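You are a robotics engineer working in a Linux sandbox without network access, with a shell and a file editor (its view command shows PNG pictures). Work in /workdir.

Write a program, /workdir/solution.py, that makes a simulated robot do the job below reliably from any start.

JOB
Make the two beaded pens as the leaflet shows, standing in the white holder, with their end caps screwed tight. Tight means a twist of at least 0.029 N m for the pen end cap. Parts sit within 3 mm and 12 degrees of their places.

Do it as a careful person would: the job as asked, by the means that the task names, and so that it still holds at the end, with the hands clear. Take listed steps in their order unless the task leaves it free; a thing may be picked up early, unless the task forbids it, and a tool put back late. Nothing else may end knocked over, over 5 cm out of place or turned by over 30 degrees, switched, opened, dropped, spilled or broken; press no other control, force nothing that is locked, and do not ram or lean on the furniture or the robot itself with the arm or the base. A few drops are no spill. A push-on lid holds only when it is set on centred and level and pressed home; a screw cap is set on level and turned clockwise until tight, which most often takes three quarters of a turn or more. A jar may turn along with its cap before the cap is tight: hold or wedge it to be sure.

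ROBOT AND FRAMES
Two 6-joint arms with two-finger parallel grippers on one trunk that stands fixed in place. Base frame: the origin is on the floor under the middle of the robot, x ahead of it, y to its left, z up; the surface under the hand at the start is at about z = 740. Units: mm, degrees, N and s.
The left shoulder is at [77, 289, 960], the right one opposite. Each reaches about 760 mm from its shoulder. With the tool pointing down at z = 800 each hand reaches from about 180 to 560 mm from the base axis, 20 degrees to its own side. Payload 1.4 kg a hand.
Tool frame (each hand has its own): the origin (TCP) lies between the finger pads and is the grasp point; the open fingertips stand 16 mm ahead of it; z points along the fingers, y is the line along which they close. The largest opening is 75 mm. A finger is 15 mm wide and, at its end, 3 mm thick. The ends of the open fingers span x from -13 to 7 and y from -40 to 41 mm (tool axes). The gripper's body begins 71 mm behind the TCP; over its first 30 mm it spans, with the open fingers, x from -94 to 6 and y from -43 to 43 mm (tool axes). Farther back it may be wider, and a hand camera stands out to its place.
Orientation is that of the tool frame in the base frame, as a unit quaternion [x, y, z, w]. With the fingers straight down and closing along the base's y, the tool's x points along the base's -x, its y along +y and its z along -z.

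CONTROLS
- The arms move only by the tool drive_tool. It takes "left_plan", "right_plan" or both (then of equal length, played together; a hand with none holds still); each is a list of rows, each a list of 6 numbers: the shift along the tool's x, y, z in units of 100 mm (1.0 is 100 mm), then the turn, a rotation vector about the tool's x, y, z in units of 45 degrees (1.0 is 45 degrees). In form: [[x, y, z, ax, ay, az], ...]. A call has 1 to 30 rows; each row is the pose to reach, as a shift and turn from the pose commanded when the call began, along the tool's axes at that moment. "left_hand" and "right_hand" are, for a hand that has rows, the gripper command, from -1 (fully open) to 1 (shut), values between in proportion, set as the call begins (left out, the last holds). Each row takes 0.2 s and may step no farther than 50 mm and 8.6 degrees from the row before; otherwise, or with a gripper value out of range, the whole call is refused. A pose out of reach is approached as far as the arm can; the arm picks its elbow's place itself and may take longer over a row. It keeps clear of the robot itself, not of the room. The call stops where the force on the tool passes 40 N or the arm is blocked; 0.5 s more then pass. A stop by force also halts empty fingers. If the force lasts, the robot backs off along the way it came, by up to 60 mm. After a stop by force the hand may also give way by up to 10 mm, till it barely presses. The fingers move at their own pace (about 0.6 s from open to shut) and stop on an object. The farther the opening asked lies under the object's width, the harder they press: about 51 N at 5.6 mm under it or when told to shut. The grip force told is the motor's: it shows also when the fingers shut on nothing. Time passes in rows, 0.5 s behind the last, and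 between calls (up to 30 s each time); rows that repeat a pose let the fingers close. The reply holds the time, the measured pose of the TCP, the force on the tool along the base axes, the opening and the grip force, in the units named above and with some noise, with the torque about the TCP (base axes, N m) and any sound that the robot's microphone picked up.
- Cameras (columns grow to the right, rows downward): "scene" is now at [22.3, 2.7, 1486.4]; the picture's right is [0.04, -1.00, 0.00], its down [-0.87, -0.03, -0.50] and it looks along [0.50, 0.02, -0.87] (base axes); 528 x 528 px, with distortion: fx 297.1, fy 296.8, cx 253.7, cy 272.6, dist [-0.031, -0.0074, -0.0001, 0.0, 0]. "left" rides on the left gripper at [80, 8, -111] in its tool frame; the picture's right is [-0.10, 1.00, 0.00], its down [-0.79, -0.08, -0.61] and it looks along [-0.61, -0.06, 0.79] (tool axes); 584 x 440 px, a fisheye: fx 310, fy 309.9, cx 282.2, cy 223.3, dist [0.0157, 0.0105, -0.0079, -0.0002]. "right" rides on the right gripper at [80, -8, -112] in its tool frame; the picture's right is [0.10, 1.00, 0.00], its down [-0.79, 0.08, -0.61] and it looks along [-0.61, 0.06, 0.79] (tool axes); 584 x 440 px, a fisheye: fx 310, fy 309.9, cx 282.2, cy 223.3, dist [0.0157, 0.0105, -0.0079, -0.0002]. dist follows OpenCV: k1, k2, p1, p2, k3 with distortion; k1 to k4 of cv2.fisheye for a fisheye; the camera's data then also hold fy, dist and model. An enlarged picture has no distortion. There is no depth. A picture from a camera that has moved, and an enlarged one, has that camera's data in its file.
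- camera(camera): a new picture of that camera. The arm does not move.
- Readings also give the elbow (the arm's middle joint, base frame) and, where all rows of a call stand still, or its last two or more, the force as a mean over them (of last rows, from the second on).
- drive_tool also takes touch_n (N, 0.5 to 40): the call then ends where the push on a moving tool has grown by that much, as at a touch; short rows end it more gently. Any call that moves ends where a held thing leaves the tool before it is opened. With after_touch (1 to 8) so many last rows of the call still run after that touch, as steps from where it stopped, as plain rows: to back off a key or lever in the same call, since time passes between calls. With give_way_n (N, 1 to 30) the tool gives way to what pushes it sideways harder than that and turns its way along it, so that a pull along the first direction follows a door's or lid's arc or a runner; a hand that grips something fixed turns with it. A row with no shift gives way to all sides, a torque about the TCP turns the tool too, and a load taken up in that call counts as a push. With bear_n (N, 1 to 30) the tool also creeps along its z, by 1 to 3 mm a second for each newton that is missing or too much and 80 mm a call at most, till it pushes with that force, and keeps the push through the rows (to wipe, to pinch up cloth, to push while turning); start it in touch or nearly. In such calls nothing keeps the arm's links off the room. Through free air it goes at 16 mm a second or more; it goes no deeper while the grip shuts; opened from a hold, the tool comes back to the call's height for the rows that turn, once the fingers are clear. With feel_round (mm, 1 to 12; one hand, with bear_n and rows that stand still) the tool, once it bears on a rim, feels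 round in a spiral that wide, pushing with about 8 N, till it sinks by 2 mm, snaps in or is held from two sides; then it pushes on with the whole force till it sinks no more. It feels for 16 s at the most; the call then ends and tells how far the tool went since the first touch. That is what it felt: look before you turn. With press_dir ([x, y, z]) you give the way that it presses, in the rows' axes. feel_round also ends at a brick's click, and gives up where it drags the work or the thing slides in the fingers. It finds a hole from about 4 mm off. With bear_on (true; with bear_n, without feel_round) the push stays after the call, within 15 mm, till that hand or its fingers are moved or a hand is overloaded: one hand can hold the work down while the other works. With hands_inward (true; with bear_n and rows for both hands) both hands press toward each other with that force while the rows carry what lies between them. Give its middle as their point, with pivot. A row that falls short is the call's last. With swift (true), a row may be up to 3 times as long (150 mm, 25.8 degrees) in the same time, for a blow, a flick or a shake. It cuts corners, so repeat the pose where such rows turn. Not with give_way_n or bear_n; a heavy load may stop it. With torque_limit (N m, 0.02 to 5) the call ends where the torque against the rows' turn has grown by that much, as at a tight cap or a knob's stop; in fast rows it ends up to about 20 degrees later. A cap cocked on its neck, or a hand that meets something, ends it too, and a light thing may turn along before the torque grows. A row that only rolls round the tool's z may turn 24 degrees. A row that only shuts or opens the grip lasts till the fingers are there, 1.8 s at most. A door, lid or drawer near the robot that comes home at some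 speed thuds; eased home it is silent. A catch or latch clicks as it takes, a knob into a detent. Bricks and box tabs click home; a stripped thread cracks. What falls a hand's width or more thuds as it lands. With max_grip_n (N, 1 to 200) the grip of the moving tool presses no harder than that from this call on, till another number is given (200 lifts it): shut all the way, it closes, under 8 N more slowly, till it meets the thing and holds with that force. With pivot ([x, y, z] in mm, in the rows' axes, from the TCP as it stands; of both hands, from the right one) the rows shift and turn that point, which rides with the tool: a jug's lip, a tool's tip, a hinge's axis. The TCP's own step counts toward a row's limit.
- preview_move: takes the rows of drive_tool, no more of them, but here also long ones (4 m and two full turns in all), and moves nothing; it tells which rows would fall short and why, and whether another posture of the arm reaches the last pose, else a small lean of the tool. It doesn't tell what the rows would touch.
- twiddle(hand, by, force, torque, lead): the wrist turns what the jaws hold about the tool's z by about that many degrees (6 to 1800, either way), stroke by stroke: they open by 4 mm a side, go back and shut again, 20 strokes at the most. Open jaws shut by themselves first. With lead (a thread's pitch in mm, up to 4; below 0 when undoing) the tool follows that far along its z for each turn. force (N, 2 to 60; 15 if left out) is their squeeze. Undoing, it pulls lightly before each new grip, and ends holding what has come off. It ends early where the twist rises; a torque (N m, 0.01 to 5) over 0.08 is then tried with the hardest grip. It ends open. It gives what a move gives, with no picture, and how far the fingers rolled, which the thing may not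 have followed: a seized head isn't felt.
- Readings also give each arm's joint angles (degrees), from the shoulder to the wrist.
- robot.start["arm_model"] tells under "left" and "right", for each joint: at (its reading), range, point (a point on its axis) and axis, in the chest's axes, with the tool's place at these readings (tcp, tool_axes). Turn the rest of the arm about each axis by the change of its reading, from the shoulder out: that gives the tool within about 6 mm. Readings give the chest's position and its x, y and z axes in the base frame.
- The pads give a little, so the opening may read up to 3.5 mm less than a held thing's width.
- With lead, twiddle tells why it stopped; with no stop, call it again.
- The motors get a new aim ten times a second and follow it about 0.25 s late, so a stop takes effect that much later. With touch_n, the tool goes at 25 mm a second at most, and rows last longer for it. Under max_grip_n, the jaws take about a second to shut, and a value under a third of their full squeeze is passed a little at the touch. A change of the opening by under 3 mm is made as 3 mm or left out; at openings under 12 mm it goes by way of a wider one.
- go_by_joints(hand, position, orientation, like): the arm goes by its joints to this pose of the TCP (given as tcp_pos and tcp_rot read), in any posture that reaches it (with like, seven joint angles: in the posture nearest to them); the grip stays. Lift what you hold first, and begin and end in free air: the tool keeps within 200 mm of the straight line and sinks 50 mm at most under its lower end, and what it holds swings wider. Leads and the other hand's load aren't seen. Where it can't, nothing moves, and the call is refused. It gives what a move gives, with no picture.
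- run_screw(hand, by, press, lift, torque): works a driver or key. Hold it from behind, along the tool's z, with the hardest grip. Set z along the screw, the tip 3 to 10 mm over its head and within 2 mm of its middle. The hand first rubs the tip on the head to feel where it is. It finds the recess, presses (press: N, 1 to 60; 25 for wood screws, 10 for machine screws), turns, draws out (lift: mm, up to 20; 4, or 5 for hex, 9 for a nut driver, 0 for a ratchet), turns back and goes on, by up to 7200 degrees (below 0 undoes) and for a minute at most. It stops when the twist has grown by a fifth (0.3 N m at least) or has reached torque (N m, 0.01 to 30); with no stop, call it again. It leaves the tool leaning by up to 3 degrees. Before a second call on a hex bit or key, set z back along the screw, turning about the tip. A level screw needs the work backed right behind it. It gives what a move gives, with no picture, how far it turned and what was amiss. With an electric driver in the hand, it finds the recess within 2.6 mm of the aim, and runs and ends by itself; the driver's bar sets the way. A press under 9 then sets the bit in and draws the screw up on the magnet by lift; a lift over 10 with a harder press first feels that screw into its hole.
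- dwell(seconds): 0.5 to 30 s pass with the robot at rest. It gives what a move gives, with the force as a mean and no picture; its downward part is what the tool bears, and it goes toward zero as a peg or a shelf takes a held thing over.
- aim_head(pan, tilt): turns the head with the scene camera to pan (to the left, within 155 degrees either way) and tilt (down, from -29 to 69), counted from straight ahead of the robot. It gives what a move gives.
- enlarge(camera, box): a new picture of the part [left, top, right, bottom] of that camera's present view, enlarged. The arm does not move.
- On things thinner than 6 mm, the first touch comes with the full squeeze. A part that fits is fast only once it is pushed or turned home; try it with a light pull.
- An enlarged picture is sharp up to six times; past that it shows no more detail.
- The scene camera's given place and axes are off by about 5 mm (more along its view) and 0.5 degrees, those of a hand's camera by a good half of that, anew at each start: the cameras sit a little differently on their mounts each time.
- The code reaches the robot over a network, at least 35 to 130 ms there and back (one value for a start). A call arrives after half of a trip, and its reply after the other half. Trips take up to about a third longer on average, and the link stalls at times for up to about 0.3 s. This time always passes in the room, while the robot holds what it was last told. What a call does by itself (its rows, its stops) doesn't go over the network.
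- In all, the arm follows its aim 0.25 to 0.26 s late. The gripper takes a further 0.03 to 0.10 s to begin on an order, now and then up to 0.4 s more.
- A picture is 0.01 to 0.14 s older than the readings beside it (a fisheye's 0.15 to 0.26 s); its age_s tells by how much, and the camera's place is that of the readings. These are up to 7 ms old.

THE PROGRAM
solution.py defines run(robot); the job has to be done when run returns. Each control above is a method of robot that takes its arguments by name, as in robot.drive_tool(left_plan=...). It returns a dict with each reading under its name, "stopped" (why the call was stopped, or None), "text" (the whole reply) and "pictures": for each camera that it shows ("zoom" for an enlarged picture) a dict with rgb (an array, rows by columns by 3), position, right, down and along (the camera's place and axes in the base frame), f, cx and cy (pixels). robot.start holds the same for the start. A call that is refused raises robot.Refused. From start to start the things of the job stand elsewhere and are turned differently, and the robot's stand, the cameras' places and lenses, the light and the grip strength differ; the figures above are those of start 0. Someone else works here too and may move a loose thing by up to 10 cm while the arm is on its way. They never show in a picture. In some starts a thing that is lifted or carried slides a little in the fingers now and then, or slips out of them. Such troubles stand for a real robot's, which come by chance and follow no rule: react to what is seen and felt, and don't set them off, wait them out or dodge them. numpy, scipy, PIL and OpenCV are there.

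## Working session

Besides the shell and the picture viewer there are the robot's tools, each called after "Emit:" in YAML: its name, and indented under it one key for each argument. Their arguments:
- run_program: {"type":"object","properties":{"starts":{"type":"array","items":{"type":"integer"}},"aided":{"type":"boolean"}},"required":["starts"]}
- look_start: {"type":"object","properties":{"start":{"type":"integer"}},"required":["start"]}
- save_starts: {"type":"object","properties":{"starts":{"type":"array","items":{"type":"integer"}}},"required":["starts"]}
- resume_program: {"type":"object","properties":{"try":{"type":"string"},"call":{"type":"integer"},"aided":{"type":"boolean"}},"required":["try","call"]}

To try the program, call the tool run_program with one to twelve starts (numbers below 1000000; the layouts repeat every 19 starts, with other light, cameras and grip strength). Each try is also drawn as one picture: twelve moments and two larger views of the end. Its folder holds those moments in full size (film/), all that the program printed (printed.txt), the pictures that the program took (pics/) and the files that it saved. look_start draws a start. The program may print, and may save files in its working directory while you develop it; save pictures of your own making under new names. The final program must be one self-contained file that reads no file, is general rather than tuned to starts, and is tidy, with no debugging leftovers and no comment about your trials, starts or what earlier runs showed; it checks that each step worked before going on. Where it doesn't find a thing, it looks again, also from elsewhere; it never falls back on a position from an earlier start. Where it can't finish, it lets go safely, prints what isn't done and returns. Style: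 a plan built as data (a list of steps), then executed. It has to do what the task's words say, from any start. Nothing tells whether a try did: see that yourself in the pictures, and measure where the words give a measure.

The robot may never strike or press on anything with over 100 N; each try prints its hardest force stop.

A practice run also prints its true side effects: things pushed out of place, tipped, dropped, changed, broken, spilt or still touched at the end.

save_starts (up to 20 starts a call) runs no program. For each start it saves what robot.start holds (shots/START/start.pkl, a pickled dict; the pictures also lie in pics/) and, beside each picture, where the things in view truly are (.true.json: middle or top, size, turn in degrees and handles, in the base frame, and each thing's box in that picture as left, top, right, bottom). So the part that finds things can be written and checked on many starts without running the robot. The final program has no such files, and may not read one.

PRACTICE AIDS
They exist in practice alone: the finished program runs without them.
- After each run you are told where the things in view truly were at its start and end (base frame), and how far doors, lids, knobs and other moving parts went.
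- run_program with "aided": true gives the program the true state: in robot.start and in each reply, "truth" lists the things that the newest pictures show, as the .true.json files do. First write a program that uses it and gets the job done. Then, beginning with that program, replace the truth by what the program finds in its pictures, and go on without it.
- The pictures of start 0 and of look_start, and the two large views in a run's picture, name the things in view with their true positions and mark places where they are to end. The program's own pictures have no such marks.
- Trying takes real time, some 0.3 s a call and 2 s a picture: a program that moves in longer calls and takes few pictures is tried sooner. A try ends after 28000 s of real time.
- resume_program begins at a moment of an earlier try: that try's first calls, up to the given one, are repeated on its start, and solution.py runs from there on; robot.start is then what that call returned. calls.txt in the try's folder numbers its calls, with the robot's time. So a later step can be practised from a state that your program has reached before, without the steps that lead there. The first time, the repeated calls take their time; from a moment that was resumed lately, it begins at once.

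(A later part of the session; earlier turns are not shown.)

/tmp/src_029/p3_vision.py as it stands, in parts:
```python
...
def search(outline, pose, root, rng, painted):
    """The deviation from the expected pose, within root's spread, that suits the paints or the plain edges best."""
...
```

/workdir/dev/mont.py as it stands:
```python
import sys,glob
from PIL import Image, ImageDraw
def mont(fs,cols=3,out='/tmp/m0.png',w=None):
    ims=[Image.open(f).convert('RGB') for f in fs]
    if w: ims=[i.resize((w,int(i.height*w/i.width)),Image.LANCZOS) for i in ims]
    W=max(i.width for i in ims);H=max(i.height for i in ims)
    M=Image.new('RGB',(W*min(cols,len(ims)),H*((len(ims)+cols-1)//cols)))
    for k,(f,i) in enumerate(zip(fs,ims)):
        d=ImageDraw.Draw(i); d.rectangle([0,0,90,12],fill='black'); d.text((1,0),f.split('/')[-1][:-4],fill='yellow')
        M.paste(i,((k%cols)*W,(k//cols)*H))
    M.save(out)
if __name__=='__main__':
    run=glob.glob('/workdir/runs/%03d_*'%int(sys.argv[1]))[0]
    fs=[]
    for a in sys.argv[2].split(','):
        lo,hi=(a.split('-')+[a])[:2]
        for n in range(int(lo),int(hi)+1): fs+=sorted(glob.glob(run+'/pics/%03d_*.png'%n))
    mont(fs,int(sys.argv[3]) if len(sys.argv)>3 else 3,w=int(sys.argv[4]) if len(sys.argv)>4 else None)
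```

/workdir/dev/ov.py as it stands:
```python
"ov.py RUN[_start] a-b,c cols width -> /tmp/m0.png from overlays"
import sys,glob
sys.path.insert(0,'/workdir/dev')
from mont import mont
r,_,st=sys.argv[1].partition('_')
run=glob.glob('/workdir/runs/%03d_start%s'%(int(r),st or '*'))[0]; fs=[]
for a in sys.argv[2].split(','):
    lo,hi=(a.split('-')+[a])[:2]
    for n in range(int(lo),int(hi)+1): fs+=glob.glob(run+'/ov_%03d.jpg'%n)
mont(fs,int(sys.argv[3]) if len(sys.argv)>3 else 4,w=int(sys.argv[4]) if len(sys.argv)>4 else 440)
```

View /tmp/m0.png

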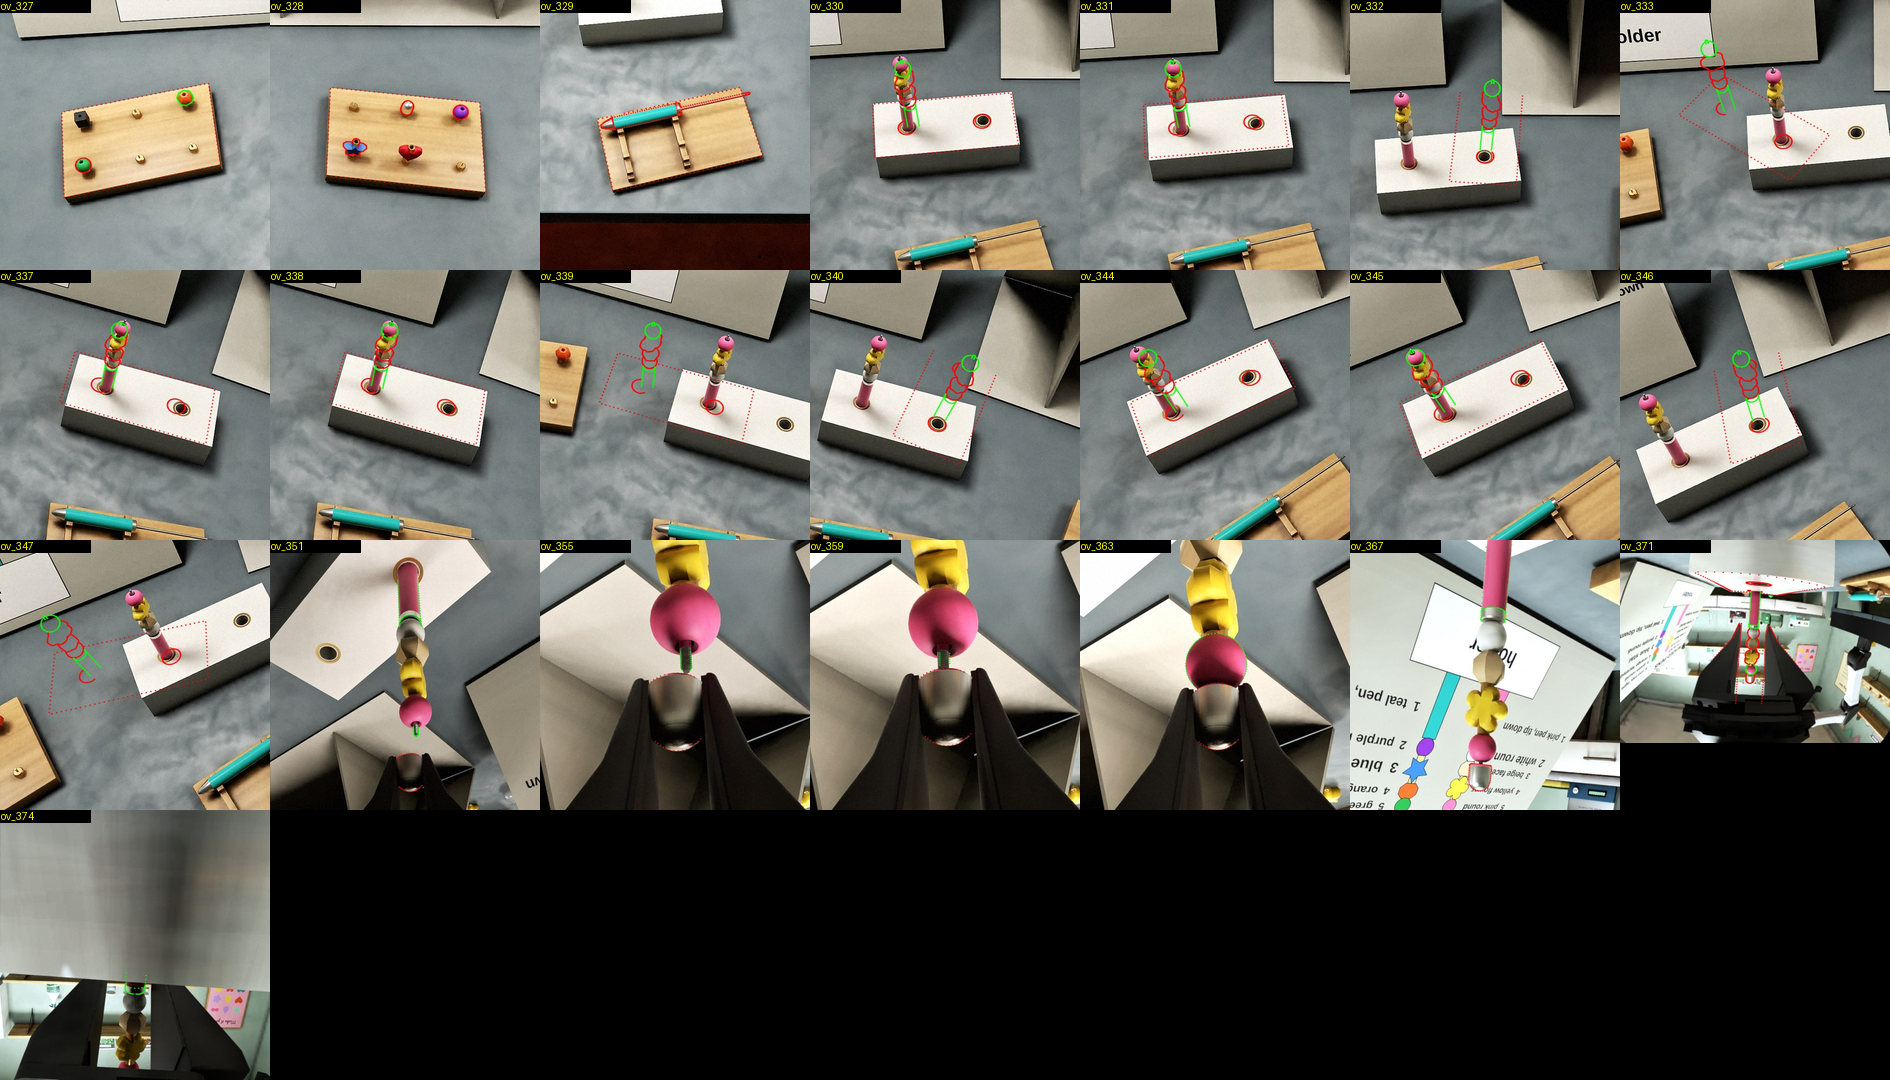

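```bash
cd /workdir; cat > dev/enters.py <<'E'
"enters.py RUN...: pushes per part"
import glob,re,sys,collections,numpy as np
S=collections.defaultdict(list)
for a in sys.argv[1:]:
  for f in sorted(glob.glob('/workdir/runs/%03d_*/log.txt'%int(a))):
    L=open(f).read().split('\n')
    for i,l in enumerate(L):
        if '== enter' in l:
            name=' '.join(l.split()[5:7]); j=next((k for k in range(i,len(L)) if '== release' in L[k] or 'TROUBLE' in L[k]),len(L)-1)
            w=[np.array(re.search(r'\[(.*?)\]',x).group(1).split(),float) for x in L[i:j] if 'WATCHED' in x]
            lag=max([np.linalg.norm(np.array(re.search(r'err \[(.*?)\]',x).group(1).split(),float)) for x in L[i:j] if ' play ' in x] or [0])
            n=sum(x[2]<1.0 for x in w)+('TROUBLE' in L[j]); S[name].append(n)
            if n>1 or 'TROUBLE' in L[j]: print(f.split('/')[3],l.split()[0],name,n,'T' if 'TROUBLE' in L[j] else '','lag %.0f'%lag,' '.join('(%.1f %.1f %.1f)'%tuple(x) for x in w)[:230])
for k,v in S.items(): print(k,len(v),collections.Counter(v))
E
python3 dev/enters.py 26 29; cat src/p3_vision.py
```

```text
026_start77 523 blue star 2  lag 8 (0.3 0.7 5.5) (1.6 1.7 -0.4) (0.6 0.8 11.4) (-0.3 0.2 4.5) (-0.1 0.4 -3.4)
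026_start80 193 left cap 2  lag 5 (-1.9 0.0 6.1) (-0.9 0.6 -0.6) (0.3 0.8 1.6) (0.4 -0.4 -4.4)
026_start80 470 orange faceted 2  lag 8 (0.2 0.1 -4.2) (0.5 0.1 3.0) (-0.1 0.5 -4.0)
026_start81 421 orange faceted 2  lag 7 (-0.6 -0.1 -0.2) (-1.9 0.1 2.7) (0.6 -0.7 6.9) (0.1 -0.5 -7.5)
026_start82 67 white round 2  lag 11 (-0.3 -0.9 6.4) (1.5 -2.2 -0.1) (0.3 -1.5 7.8) (-0.4 -1.0 5.5) (-0.4 -1.1 5.5) (-0.5 -0.4 4.9) (0.3 -0.1 -4.4)
026_start82 208 left cap 2  lag 7 (-0.8 -1.0 3.2) (-0.6 -1.9 5.9) (-0.1 -1.0 5.2) (0.4 0.4 -1.7) (-0.5 1.5 4.5) (0.7 0.7 6.2) (0.4 -0.2 -3.1)
026_start83 490 green round 3  lag 6 (-0.6 0.1 -5.9) (-0.5 -0.4 -1.9) (-2.0 -0.4 6.4) (-0.7 -0.2 -11.5)
026_start83 534 right cap 2  lag 10 (-2.4 -0.5 1.7) (-1.0 0.4 2.3) (-1.2 0.1 3.2) (1.3 1.7 -0.2) (-0.1 0.6 8.1) (-1.4 -0.3 3.4) (-0.4 0.2 4.0) (1.7 0.6 -4.2)
026_start85 367 purple round 2  lag 6 (0.2 -1.2 2.1) (-1.6 0.0 0.0) (-1.4 0.4 3.2) (-0.6 0.3 -5.0)
026_start86 96 beige faceted 2  lag 13 (-1.1 0.0 3.1) (-1.0 0.3 2.9) (-0.8 0.4 4.0) (1.0 1.9 -0.2) (-2.2 0.6 7.7) (-1.6 1.0 3.8) (-0.9 0.6 2.3) (-0.3 -0.4 2.2) (-0.5 -0.9 -7.5)
026_start87 74 white round 2  lag 15 (-0.8 -0.4 2.5) (1.8 -2.0 0.1) (-1.0 -0.7 4.4) (-1.4 -0.4 3.6) (-0.4 -0.8 4.1) (0.3 -0.7 -7.4)
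026_start94 101 beige faceted 2  lag 7 (-1.5 0.3 2.9) (-2.2 -0.2 0.4) (-2.0 0.3 4.1) (-0.6 -0.1 -14.6)
029_start100 522 green round 2  lag 4 (-1.5 -0.7 -0.1) (0.3 0.7 4.6) (0.6 0.0 -3.6)
029_start101 463 orange faceted 2  lag 10 (-0.8 -2.8 8.3) (-1.4 -0.6 2.2) (0.0 1.1 2.4) (0.7 0.2 0.3) (-1.1 2.5 10.3) (-0.7 -0.2 3.0) (0.0 -0.4 -3.8)
029_start101 546 right cap 2  lag 13 (-1.1 -0.6 3.9) (-1.6 0.8 3.8) (-1.5 0.8 3.8) (0.8 1.9 0.6) (-2.2 0.4 6.0) (-1.8 -0.3 3.3) (-1.1 -1.3 2.6) (-0.1 -0.8 4.2) (0.8 0.4 -4.5)
029_start102 148 yellow flower 2  lag 14 (0.6 0.7 5.2) (2.2 -0.4 0.3) (-0.4 0.4 8.2) (-0.3 0.3 5.8) (0.5 -0.2 -7.3)
029_start102 483 orange faceted 2  lag 9 (-0.2 1.1 2.7) (1.5 -0.7 11.8) (-0.3 -0.1 -2.2) (-0.3 -0.0 -5.8)
029_start102 556 right cap 3  lag 12 (-0.4 -0.8 -4.0) (0.2 -9.0 7.3) (-4.8 -3.7 5.8) (1.9 8.3 2.8) (-7.9 0.9 7.1) (2.7 2.3 1.4) (0.6 1.9 5.5) (-0.2 -0.4 -3.8) (-0.0 -0.3 -3.8)
029_start103 136 yellow flower 2  lag 6 (-1.2 -0.7 0.9) (-0.6 -1.2 5.3) (-0.4 -1.2 6.2) (-0.7 -0.3 -5.2)
029_start103 171 pink round 4  lag 15 (0.3 0.4 3.5) (2.7 3.5 -7.5) (1.8 3.4 -0.2) (-0.5 0.7 3.8) (2.0 2.4 0.5) (0.2 0.8 7.9) (1.8 0.2 6.8) (1.6 -0.3 5.9) (0.3 -0.2 -4.3)
029_start105 78 white round 3  lag 7 (1.2 -2.7 5.6) (-0.9 -1.6 4.0) (-0.2 1.0 4.2) (-5.4 6.1 -8.2) (-2.8 4.6 4.4) (2.0 0.9 8.0) (-0.3 0.5 4.7) (-1.6 1.0 -1.5) (-0.1 0.4 5.9) (0.1 0.3 6.1) (0.8 -1.0 -9.9)
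029_start105 217 pink round 2  lag 7 (-0.2 -0.1 -0.8) (-1.5 -0.2 3.3) (-0.9 0.3 4.9) (-0.3 0.1 -10.7)
029_start105 260 left cap 3 T lag 22 (-0.3 -1.3 5.3) (0.2 -1.5 5.2) (0.0 0.7 4.0) (0.7 0.4 -0.6) (-1.2 1.2 6.2) (0.4 0.6 5.6) (1.8 -0.1 -0.7) (3.5 -5.1 6.8) (2.6 6.0 7.0) (3.3 5.4 6.3) (4.9 3.9 5.0)
029_start105 706 right cap 3  lag 9 (-0.5 -0.2 -3.8) (-2.5 5.9 -1.8) (-0.9 0.2 4.1) (-0.8 -0.8 -3.0)
029_start108 72 white round 1 T lag 23 (0.6 -1.6 6.7) (0.7 -2.1 3.7) (-1.2 -0.7 5.3) (1.1 -2.5 1.3) (-2.2 -0.4 10.1) (-0.4 -1.2 4.1) (-0.0 -1.5 4.1) (0.3 -1.6 4.8)
029_start108 167 beige faceted 2  lag 8 (0.3 1.1 4.4) (-2.1 -0.4 0.4) (-0.9 -1.2 4.8) (0.3 0.3 -10.5)
029_start108 463 purple round 2  lag 12 (-0.7 0.0 6.3) (1.3 1.8 0.5) (0.3 1.3 11.6) (-2.4 -0.3 4.1) (-1.2 0.3 7.1) (-0.1 1.2 9.8) (-0.4 0.2 -6.6)
029_start108 513 blue star 2  lag 4 (-1.0 -0.1 0.2) (-0.4 0.4 5.8) (-0.5 0.2 -4.2)
029_start108 616 right cap 2  lag 5 (-1.6 -1.0 2.9) (-1.2 -0.5 3.9) (-1.5 -0.4 0.7) (0.4 0.5 -4.6)
029_start109 69 white round 1 T lag 19 (0.4 0.2 7.1)
029_start110 364 purple round 4  lag 9 (-0.5 0.8 9.2) (-1.0 -0.7 -1.0) (-1.8 -0.8 2.4) (0.2 0.6 -1.6) (-2.4 -1.5 3.2) (1.1 0.3 13.8) (-0.5 -0.2 2.3) (1.6 1.4 3.5) (-0.7 -0.3 4.1) (0.6 0.6 7.0) (0.7 0.3 -0.2) (-0.0 0.0 4.9) (-0.0 -0.1 4.7) (-0.6 -0.5 -6.0)
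029_start110 456 blue star 2  lag 8 (-0.7 -0.5 -5.5) (-1.9 -1.8 7.3) (-1.0 -1.1 6.1) (-0.1 -0.6 -11.5)
029_start111 187 left cap 2  lag 13 (0.6 -0.5 3.3) (2.7 -1.5 0.1) (-0.4 0.2 4.2) (0.4 -0.4 4.1) (-0.2 0.0 -4.0)
029_start113 163 pink round 2  lag 5 (-0.8 -0.2 0.8) (-0.3 0.2 -5.6)
029_start113 440 purple round 2  lag 6 (-1.1 0.4 5.0) (-0.9 0.5 5.0) (-1.4 0.4 -0.0) (0.1 0.3 -3.6)
029_start113 545 green round 2  lag 12 (-1.1 0.0 6.6) (-0.9 -0.1 5.9) (-0.3 -0.4 2.3) (1.9 -1.4 -0.2) (1.4 -1.5 6.7) (-0.1 -0.7 2.8) (-0.6 -0.1 -5.6)
029_start113 593 right cap 2  lag 6 (-2.2 -0.7 0.9) (-0.7 0.4 4.4) (0.3 0.3 -4.5)
029_start99 105 beige faceted 2  lag 5 (-2.9 -2.0 -0.8) (-0.7 -0.6 3.4) (-0.5 -0.3 -6.3)
029_start99 492 green round 2  lag 8 (-0.9 -0.0 2.7) (-0.1 -1.1 6.7) (-0.4 -0.1 -4.3) (-0.5 -0.0 -4.2)
white round 26 Counter({np.int64(1): 23, np.int64(2): 2, np.int64(3): 1})
beige faceted 24 Counter({np.int64(1): 20, np.int64(2): 4})
yellow flower 24 Counter({np.int64(1): 22, np.int64(2): 2})
pink round 24 Counter({np.int64(1): 21, np.int64(2): 2, np.int64(4): 1})
left cap 25 Counter({np.int64(1): 21, np.int64(2): 3, np.int64(3): 1})
purple round 20 Counter({np.int64(1): 16, np.int64(2): 3, np.int64(4): 1})
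blue star 20 Counter({np.int64(1): 17, np.int64(2): 3})
orange faceted 20 Counter({np.int64(1): 16, np.int64(2): 4})
green round 20 Counter({np.int64(1): 16, np.int64(2): 3, np.int64(3): 1})
right cap 20 Counter({np.int64(1): 14, np.int64(2): 4, np.int64(3): 2})


# ---------------------------------------------------------------- pictures

HUES = {  # paint: hue, its spread, least saturation
    "wood": (37, 16, 0.12), "pink": (333, 22, 0.18), "teal": (175, 17, 0.35),
    "purple": (277, 24, 0.3), "blue": (216, 18, 0.33), "green": (135, 28, 0.3),
    "yellow": (46, 16, 0.62), "orange": (14, 12, 0.55), "red": (0, 13, 0.55),
}


def sample(image, px):
    """The image's values at pixel places of shape (rows, columns, 2)."""
    return cv2.remap(image, np.float32(px), None, cv2.INTER_LINEAR, borderMode=cv2.BORDER_REPLICATE)


class View:
    """A picture with its lens. Points are given in the camera's axes."""

    def __init__(self, camera, picture):
        self.camera = camera
        self.rgb = np.float32(picture["rgb"]) / 255
        self.size = np.array(self.rgb.shape[1::-1])
        axes = np.c_[picture["right"], picture["down"], picture["along"]]
        self.read_pose = frame(picture["position"], Rotation.from_matrix(axes).as_matrix())
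        self.focal = np.array([picture["f"], picture.get("fy", picture["f"])])
        self.centre = np.array([picture["cx"], picture["cy"]])
        self.lens, self.dist = picture.get("model"), picture.get("dist")
        self.hsv = cv2.cvtColor(cv2.GaussianBlur(self.rgb, (0, 0), 0.7), cv2.COLOR_RGB2HSV)
        self.maps = {}
        slopes = np.gradient(cv2.GaussianBlur(self.rgb, (0, 0), 1), axis=(0, 1))
        self.grain = np.clip(np.median(np.linalg.norm(slopes, axis=(0, 3))), 0.002, 0.007)

    def pixels(self, points):
        r = np.hypot(points[..., 0], points[..., 1]) + 1e-9
        angle, k = np.arctan2(r, points[..., 2]), self.dist
        if self.lens == "fisheye":
            q = np.minimum(angle, 1.3) ** 2
            bent = angle * (1 + q * (k[0] + q * (k[1] + q * (k[2] + q * k[3]))))
        else:
            bent = np.tan(np.minimum(angle, 1.5))
            if self.lens:
                q = np.minimum(bent, 1.6) ** 2
                bent = bent * (1 + q * (k[0] + q * k[1]))
        return self.centre + self.focal * points[..., :2] * (bent / r)[..., None]

    def shows(self, px, border=4):
        return ((px > border) & (px < self.size - 1 - border)).all(-1)

    def likeness(self, paint):
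        """How much each pixel looks like the paint, 0 to 1; all colours for a plain outline."""
        if paint not in self.maps:
            hue, sat, val = np.moveaxis(self.hsv, 2, 0)
            if paint in HUES:
                middle, spread, least = HUES[paint]
                like = (np.clip(2 - 1.5 * np.abs(wrap(hue - middle)) / spread, 0, 1)
                        * np.clip((sat - least) / 0.14 + 0.3, 0, 1) * np.clip(val / 0.08 - 0.7, 0, 1))
                if paint == "wood":
                    like = like * np.clip(1.6 * val - 0.2, 0, 2)
            elif paint == "white":
                like = np.clip(2.2 * self.rgb.min(2) - 0.4, 0, 2)
            elif paint == "dark":
                like = np.clip(1.3 - 2.6 * self.rgb.min(2), -1, 2)
            elif paint == "black":
                like = np.clip(1.5 - 4 * val, 0, 1)
            elif paint == "edge":
                slopes = np.gradient(cv2.GaussianBlur(np.sqrt(self.rgb), (0, 0), 1), axis=(0, 1))
                like = cv2.GaussianBlur(np.tanh(np.linalg.norm(slopes, axis=(0, 3)) / 0.04), (0, 0), 2.5)
            else:
                like = self.rgb
            self.maps[paint] = np.float32(like)
        return self.maps[paint]

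    def contrast(self, paint, px, normals, width):
        """How much outlines at these places look like the paint's edge, up to 1."""
        key = (paint, width)
        if key not in self.maps:
            self.maps[key] = cv2.GaussianBlur(self.likeness(paint), (0, 0), width * 0.6)
        step = sample(self.maps[key], px - width * normals) - sample(self.maps[key], px + width * normals)
        if step.ndim == 3:
            return 0.7 * np.tanh(np.abs(step).sum(2) / 0.35) * self.shows(px, 0)
        return np.tanh(1.5 * step) * self.shows(px, 0)

    def edges(self, paint, px, normals, reach):
        """For each outline point, how far out the picture's edge lies, and how clear it is."""
        offsets = np.arange(-reach - 2, reach + 2.1, 0.5)
        across = px[:, None] + offsets[None, :, None] * normals[:, None]
        sideways = (normals[:, ::-1] * [1, -1])[:, None]

        def slope(image):
            strip = np.mean([sample(image, across + s * sideways) for s in (-1.5, 0, 1.5)], axis=0)
            return 2 * gaussian_filter1d(strip, 1.8, axis=1, order=1, mode="nearest")

        steep = np.linalg.norm(slope(self.rgb), axis=2)
        merit = np.sqrt(steep)
        if self.likeness(paint).ndim == 2:
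            merit = merit * (0.3 + np.clip(-8 * slope(self.likeness(paint)), -0.25, 0.7))
        peak = (steep >= np.roll(steep, 1, 1)) & (steep >= np.roll(steep, -1, 1)) & (np.abs(offsets) <= reach)
        merit = merit * peak * np.exp(-0.5 * (offsets / reach) ** 2)
        row, k = np.arange(len(px)), np.clip(merit.argmax(1), 1, len(offsets) - 2)
        before, top, after = steep[row, k - 1], steep[row, k], steep[row, k + 1]
        shift = np.clip(0.5 * (before - after) / np.minimum(before - 2 * top + after, -1e-9), -1, 1)
        clear = np.minimum((merit[row, k] - 0.04) / 0.1, top / self.grain / 4 - 0.5)
        return offsets[k] + 0.5 * shift, np.clip(clear, 0, 1)


class Outline:
    """The part of a model's outline that a view should show."""

    def __init__(self, view, pose, solids, screens):
        """pose: the model in the camera's axes; screens: what may hide it, in the camera's axes."""
        self.view = view
        eye = inverse(pose)[:3, 3]
        points, outward, paints = [np.zeros((0, 3))], [np.zeros((0, 3))], []
        for solid in (s for s in solids if s.paint):
            mm_per_px = np.linalg.norm(solid.middle - eye) / view.focal[0]
            rim, out = solid.rim(eye, max(2 * mm_per_px, solid.radius ** 0.7 / 5))
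            keep = view.shows(view.pixels(carry(pose, rim)))
            for other in solids:
                if other is not solid:
                    keep &= ~other.covers(eye, rim, -0.1, behind=other.paint == solid.paint)
            points.append(rim[keep])
            outward.append(out[keep])
            paints += [solid.paint] * keep.sum()
        points, outward = np.vstack(points), np.vstack(outward)
        keep = np.ones(len(points), bool)
        for solid in screens:
            keep &= ~solid.covers(np.zeros(3), carry(pose, points), 0.6)
        self.points, self.outward = points[keep], outward[keep]
        paints = np.array(paints)[keep]
        self.groups = [(paint, paints == paint) for paint in np.unique(paints)]

    def trace(self, pose):
        """Its pixels, their outward normals and how they move with the model's pose."""
        def pixels(points):
            return self.view.pixels(carry(pose, points))

        px = pixels(self.points)
        along = np.cross(self.outward, self.points - inverse(pose)[:3, 3])
        normals = unit(pixels(self.points + 0.05 * unit(along)) - px)[:, ::-1] * [1, -1]
        normals *= np.sign(((pixels(self.points + 0.05 * self.outward) - px) * normals).sum(1))[:, None]
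        moves = [(pixels(carry(twist(0.02 * e), self.points)) - px) / 0.02 for e in np.eye(6)]
        return px, normals, np.stack(moves, axis=2)


def search(outline, pose, root, rng, painted):
    """The deviation from the expected pose, within root's spread, that suits the paints or the plain edges best."""
    view, best, spread = outline.view, np.zeros((1, 6)), 1.4
    for count in (2400, 1200, 900, 600, 600, 600, 600):
        px, normals, moves = outline.trace(pose @ twist(root @ best[0]))
        moves = moves @ root
        scatter = spread * np.sqrt((np.einsum("nij,ni->nj", moves, normals) ** 2).sum(1).mean())
        width = next((w for w in (12, 8, 5, 3, 2) if w < scatter / 3.5), 1.4)
        guesses = best[rng.integers(len(best), size=count)] + spread * rng.standard_normal((count, 6))
        guesses[:len(best)] = best
        score = np.zeros(count)
        for paint, members in outline.groups:
            every = np.flatnonzero(members)[::1 + len(px) // 110]
            places = px[every] + ((guesses - best[0]) @ moves[every].reshape(-1, 6).T).reshape(count, -1, 2)
            score += view.contrast(paint if painted else None, places, normals[every], width).mean(1) * members.mean()
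        best = guesses[np.argsort(0.004 * (guesses ** 2).sum(1) - score)[:24]]
        if scatter < 1.5:
            break
        spread *= 0.45
    return root @ best[0]


def register(view, pose, cov, solids, screens, rng, painted=True):
    """Fit a model to a view, from an expected pose in the camera's axes and its covariance.

    Returns the deviation, the information that the view adds, and the share of the outline found.
    """
    delta = np.zeros(6)
    for reach in (None, 4.0, 2.5, 2.0):
        outline = Outline(view, pose @ twist(delta), solids, screens)
        if len(outline.points) < 10:
            return delta, np.zeros((6, 6)), 0.0
        if reach is None:
            delta = search(outline, pose, np.linalg.cholesky(cov), rng, painted)
            continue
        px, normals, moves = outline.trace(pose @ twist(delta))
        moves = np.einsum("nij,ni->nj", moves, normals)
        gaps, clear = np.zeros((2, len(px)))
        px_per_mm = view.focal[0] / np.linalg.norm(carry(pose, outline.points), axis=1).mean()
        slack = 0.5 + 0.1 * px_per_mm
        for paint, members in outline.groups:
            gaps[members], clear[members] = view.edges(paint, px[members], normals[members], reach * max(1, slack))
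        swell = np.array([members * (0.25 + 0.07 * px_per_mm) for _, members in outline.groups]).T
        step, misfit = np.zeros(6), gaps / slack
        for _ in range(6):
            weight = np.diag(clear / (1 + misfit ** 2) / slack ** 2 * 2 / np.sqrt(len(px)))
            bias = np.linalg.solve(np.eye(swell.shape[1]) + swell.T @ weight @ swell, swell.T @ weight)
            weight = weight - weight @ swell @ bias  # each paint's outline may be a little too wide or narrow
            info = moves.T @ weight @ moves
            step = np.linalg.solve(np.eye(6) + cov @ info, cov @ (moves.T @ weight @ gaps) - delta)
            misfit = gaps - moves @ step
            misfit = (misfit - swell @ bias @ misfit) / slack
        delta = untwist(twist(delta) @ twist(step))
    return delta, info, np.mean((np.abs(misfit) < 1.5) * np.minimum(1, 2 * clear))
```

```bash
cd /workdir; awk '$1>=494 && $1<=512' runs/029_start105/log.txt | cut -c1-170 | grep -v plain; echo; awk '$1>=704 && $1<=737' runs/029_start105/log.txt | cut -c1-170 | grep -v plain; python3 dev/ov.py 29_105 496-512,706-737 7 270
```

```text
494  648.2    fit right teal pen OK 0.96 [-0.11  0.46  0.09  0.21  0.1  -0.01]
494  648.2 == hang teal pen
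494  648.2 == park left
496  656.3 play right 33  at [334.9  -8.5 989.1] err [ 1.24 -0.63 -5.31] 1.2 F [0.4, 0.2, 1.3] w 1.0 51.8  
497  656.3    fit scene teal pen OK 0.93 [ 2.75  1.9  -0.68 -0.35 -0.19 -0.03]
498  659.0 play right 9  at [542.   16.  921.3] err [-2.83  0.58 -2.62] 0.6 F [-1.4, 0.2, -0.8] w 1.0 51.4  
499  662.7 play left 15  at [476.6  95.7 912.1] err [-0.22  2.45  1.03] 0.8 F [-1.2, 0.2, -0.3] w 24.2 0.0  
500  662.7    fit left holder OK 0.60 [ 2.13 -3.71 -0.02 -0.39 -0.46 -0.6 ]
501  662.7    fit right teal pen OK 0.91 [ 1.76 -0.19  0.02 -0.2  -0.42 -0.01]
502  662.7    fit left holder OK 0.56 [ 0.55  0.21  0.73  0.23 -0.32 -0.02]
502  662.7    fit left teal pen OK 0.85 [0.01 1.94 0.31 0.44 0.08 0.04]
503  662.7    fit right teal pen OK 0.96 [-0.32  0.08  0.29 -0.08  0.35  0.02]
504  665.7 play right 5  at [542.9  16.7 911.9] err [-1.24  0.55 -1.3 ] 0.5 F [-1.2, -0.5, -0.1] w 1.0 51.5  
505  665.7    fit left holder OK 0.56 [ 0.35  0.06  0.06  0.11 -0.1  -0.05]
505  665.7    fit left teal pen OK 0.88 [-0.84  0.48 -0.4   0.08  0.08  0.01]
506  665.7    fit right teal pen OK 0.93 [-0.01 -0.03  0.06 -0.09  0.21  0.01]
507  667.6 play right 3  at [544.7  17.3 907.6] err [-2.57  1.25 -2.04] 0.5 F [-1.0, -0.5, 0.2] w 1.0 51.6  
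508  667.6    fit left holder OK 0.56 [ 0.1   0.    0.03  0.07 -0.07 -0.04]
508  667.6    fit left teal pen OK 0.88 [ 0.29  0.36  0.04  0.07 -0.09  0.06]
509  667.6    fit right teal pen OK 0.93 [ 0.15 -0.01  0.03 -0.06  0.15  0.01]
510  670.0 play right 5  at [547.4  17.4 902.6] err [-1.34  1.35  1.86] 0.3 F [-1.7, -1.0, 0.8] w 1.0 52.5  
511  671.6 play right 5  at [546.6  16.6 901.5] err [0.66 2.17 9.76] 0.8 F [-3.0, -2.4, 6.2] w 1.0 52.3  
512  673.2 play right 5  at [545.6  16.  901.2] err [ 2.75  3.17 18.56] 2.2 F [-3.7, -2.6, 4.8] w 1.2 51.9  
512  673.2 TROUBLE the right arm is held up
512  673.2 == recover teal pen
512  673.2 == disengage

704  923.0 play left 20  at [513.7  96.6 950.9] err [1.03 2.14 1.39] 0.5 F [0.4, -0.1, 0.3] w 32.5 0.0  
706  923.0    fit left teal pen OK 0.83 [ 2.79 -0.99  1.35 -0.17 -0.39 -0.12]
706  923.0    fit left right cap OK 0.94 [-0.33 -0.07 -1.19 -0.35  0.61  0.02]
706  923.0    fit right teal pen OK 0.92 [-1.64  2.99 -0.71  0.93  0.27 -0.02]
706  923.0    fit right right cap OK 1.00 [ 0.4  -0.02  0.77  0.04 -0.04 -0.01]
706  923.0 WATCHED [ 2.49 -2.45 16.56] lean 0.8
706  923.0 == enter right right cap teal pen
707  925.3 play right 6  at [544.   15.2 912.8] err [ 0.95 -2.06 -6.11] 0.7 F [2.6, 0.3, 0.0] w 10.5 26.6  
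708  926.7 play right 4  at [544.5  15.4 923.3] err [ 0.49 -3.04 -3.53] 0.5 F [-1.2, -1.6, -1.0] w 10.5 26.2  
709  927.7 play right 2  at [544.4  16.  923. ] err [ 0.29 -3.23 -1.21] 0.5 F [-1.5, -2.2, 0.3] w 10.5 26.5  
711  927.7    fit left teal pen FAIL 0.04 [ 0.1  -0.15  0.24  0.02  0.04 -0.  ]
711  927.7    fit left purple round FAIL 0.00 [0. 0. 0. 0. 0. 0.]
711  927.7    fit left right cap OK 0.96 [ 0.11  0.13  0.41  0.21 -1.02 -0.06]
711  927.7    fit right teal pen FAIL 0.16 [-0.7   0.35  0.66 -0.06 -0.04  0.03]
711  927.7    fit right purple round FAIL 0.00 [0. 0. 0. 0. 0. 0.]
711  927.7    fit right right cap OK 1.00 [ 0.31  0.1   0.04 -0.02  0.52 -0.02]
713  927.7    fit left teal pen FAIL 0.07 [ 0.19  0.41  0.78 -1.4   0.44 -0.02]
713  927.7    fit left purple round FAIL 0.00 [0. 0. 0. 0. 0. 0.]
713  927.7    fit left right cap OK 0.96 [ 0.07  0.26 -0.16  0.31 -2.59 -0.02]
713  927.7    fit right teal pen OK 0.45 [-2.13 -0.25  2.99 -4.09 -1.99 -0.48]
713  927.7    fit right right cap OK 0.94 [ 0.16 -0.02  0.14 -0.03 -0.01 -0.  ]
715  927.7    fit left teal pen OK 0.82 [ 1.04 -1.5   7.73  2.4   2.88 -0.03]
715  927.7    fit left right cap OK 0.87 [ 1.34  0.12 -1.56  0.19 -2.78  0.01]
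715  927.7    fit right teal pen OK 0.94 [-0.8   1.48  1.17  0.18 -0.52 -0.03]
715  927.7    fit right right cap OK 0.97 [-0.27  0.13 -0.43  0.    0.22 -0.  ]
715  927.7 WATCHED [-0.46 -0.24 -3.81] lean 3.9
716  931.5 play right 4  at [543.9  15.4 928.6] err [-0.17 -2.63 -2.02] 0.5 F [0.0, -0.6, -0.3] w 10.5 25.9  
717  932.5 play right 2  at [543.9  15.4 928.5] err [-0.17 -1.8  -2.12] 0.5 F [0.4, 0.3, -1.1] w 10.5 26.0  
718  933.5 play right 2  at [544.   14.9 927.6] err [ 0.03 -1.56 -3.02] 0.7 F [-1.2, -1.4, -1.2] w 10.5 26.3  
720  933.5    fit left teal pen FAIL 0.10 [ 0.23  0.26  1.47 -0.04 -0.04  0.04]
720  933.5    fit left purple round FAIL 0.00 [0. 0. 0. 0. 0. 0.]
720  933.5    fit left right cap OK 0.84 [-0.31  0.11 -0.21  0.15  2.8  -0.01]
720  933.5    fit right teal pen OK 0.57 [ 3.38  1.57 -1.28 -0.11  0.93 -0.01]
720  933.5    fit right right cap OK 1.00 [-0.27  0.13  0.35  0.03  0.44 -0.02]
722  933.5    fit left teal pen OK 0.50 [ 0.25  0.6   5.72 -0.23  1.44  0.07]
722  933.5    fit left right cap OK 0.81 [-0.72  0.04 -3.78  0.25 -1.75  0.01]
722  933.5    fit right teal pen OK 0.80 [-0.21 -1.02 -1.9   0.5  -0.49 -0.03]
722  933.5    fit right right cap OK 0.44 [ 0.36  0.39  0.95 -0.03  0.41  0.01]
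722  933.5 WATCHED [-2.53  5.87 -1.75] lean 1.7
723  936.2 play right 4  at [546.4  14.1 932.5] err [-0.6   1.01 -5.47] 0.6 F [-1.1, -0.6, -0.4] w 10.5 26.4  
724  937.4 play right 3  at [547.   11.9 932.6] err [-0.    1.92 -8.26] 0.7 F [0.6, 0.0, -1.0] w 10.5 26.5  
725  938.4 play right 2  at [546.6  11.4 935.1] err [-0.4   2.36 -8.58] 0.7 F [-0.4, -0.1, -0.5] w 10.5 25.8  
727  938.4    fit left teal pen OK 0.46 [-0.01 -0.22 -0.54  0.05  0.02 -0.01]
727  938.4    fit left right cap OK 0.83 [-0.5   0.57  0.01  0.21  1.22 -0.04]
727  938.4    fit right teal pen FAIL 0.10 [-0.89 -0.13  0.07  0.09  0.05  0.05]
727  938.4    fit right purple round FAIL 0.00 [0. 0. 0. 0. 0. 0.]
727  938.4    fit right right cap OK 0.47 [-0.07  0.45  0.01  0.02  0.05  0.  ]
727  938.4 WATCHED [-0.93  0.16  4.11] lean 0.8
728  940.7 play right 5  at [547.5  11.3 927.2] err [-0.63  2.16 -6.57] 0.6 F [1.0, 0.4, 0.6] w 10.5 26.2  
729  941.7 play right 2  at [547.4  11.1 924.7] err [-0.73  1.96 -6.78] 0.6 F [0.8, 2.0, -0.3] w 10.5 26.2  
731  941.7    fit left teal pen OK 0.66 [-2.52 -0.5  -2.04  0.1   0.2   0.03]
731  941.7    fit left right cap OK 0.86 [0.28 0.18 1.17 0.11 0.23 0.01]
731  941.7    fit right teal pen OK 0.70 [-0.53  2.49  3.27 -0.28  0.02 -0.01]
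731  941.7    fit right right cap OK 0.94 [ 1.93 -0.17  4.44 -0.05 -0.28 -0.  ]
731  941.7 WATCHED [-0.79 -0.76 -3.  ] lean 1.0
732  943.6 play right 3  at [546.4  11.3 920.2] err [-0.73  2.26 -7.08] 0.7 F [0.9, 1.8, 0.1] w 10.5 25.9  
732  943.6 == release right cap teal pen
733  944.6 play right 1 {'max_grip_n': 200, 'right_hand': 0.21} at [546.3  11.3 920.2] err [-0.83  2.26 -7.08] 0.7 F [2.2, 1.1, 0.0] w 29.5 0.0  
733  944.6 == land right cap teal pen
734  945.8 play right 3  at [524.3  -2.4 959.8] err [ 0.57  2.1  -3.08] 0.1 F [1.7, 0.5, 0.2] w 29.5 0.2  
735  945.8    fit left teal pen OK 0.51 [ 1.58 -1.78  1.26  0.1   0.02 -0.14]
735  945.8    fit left right cap FAIL 0.20 [-2.69  0.75 -1.05 -0.76 -1.7   0.16]
736  945.8    fit left teal pen OK 0.57 [ 0.49  0.19  0.23 -0.04  0.02 -0.04]
736  945.8    fit left right cap FAIL 0.22 [-4.26  1.02 -0.17 -0.21 -0.44 -3.54]
736  945.8 TROUBLE the right cap is not where it was
736  945.8 == recover right cap teal pen
736  945.8 == disengage
737  947.3 play left 1  at [513.4  97.8 947.5] err [0.32 0.51 0.05] 0.2 F [-0.5, 0.7, 0.2] w 32.5 0.1  
```

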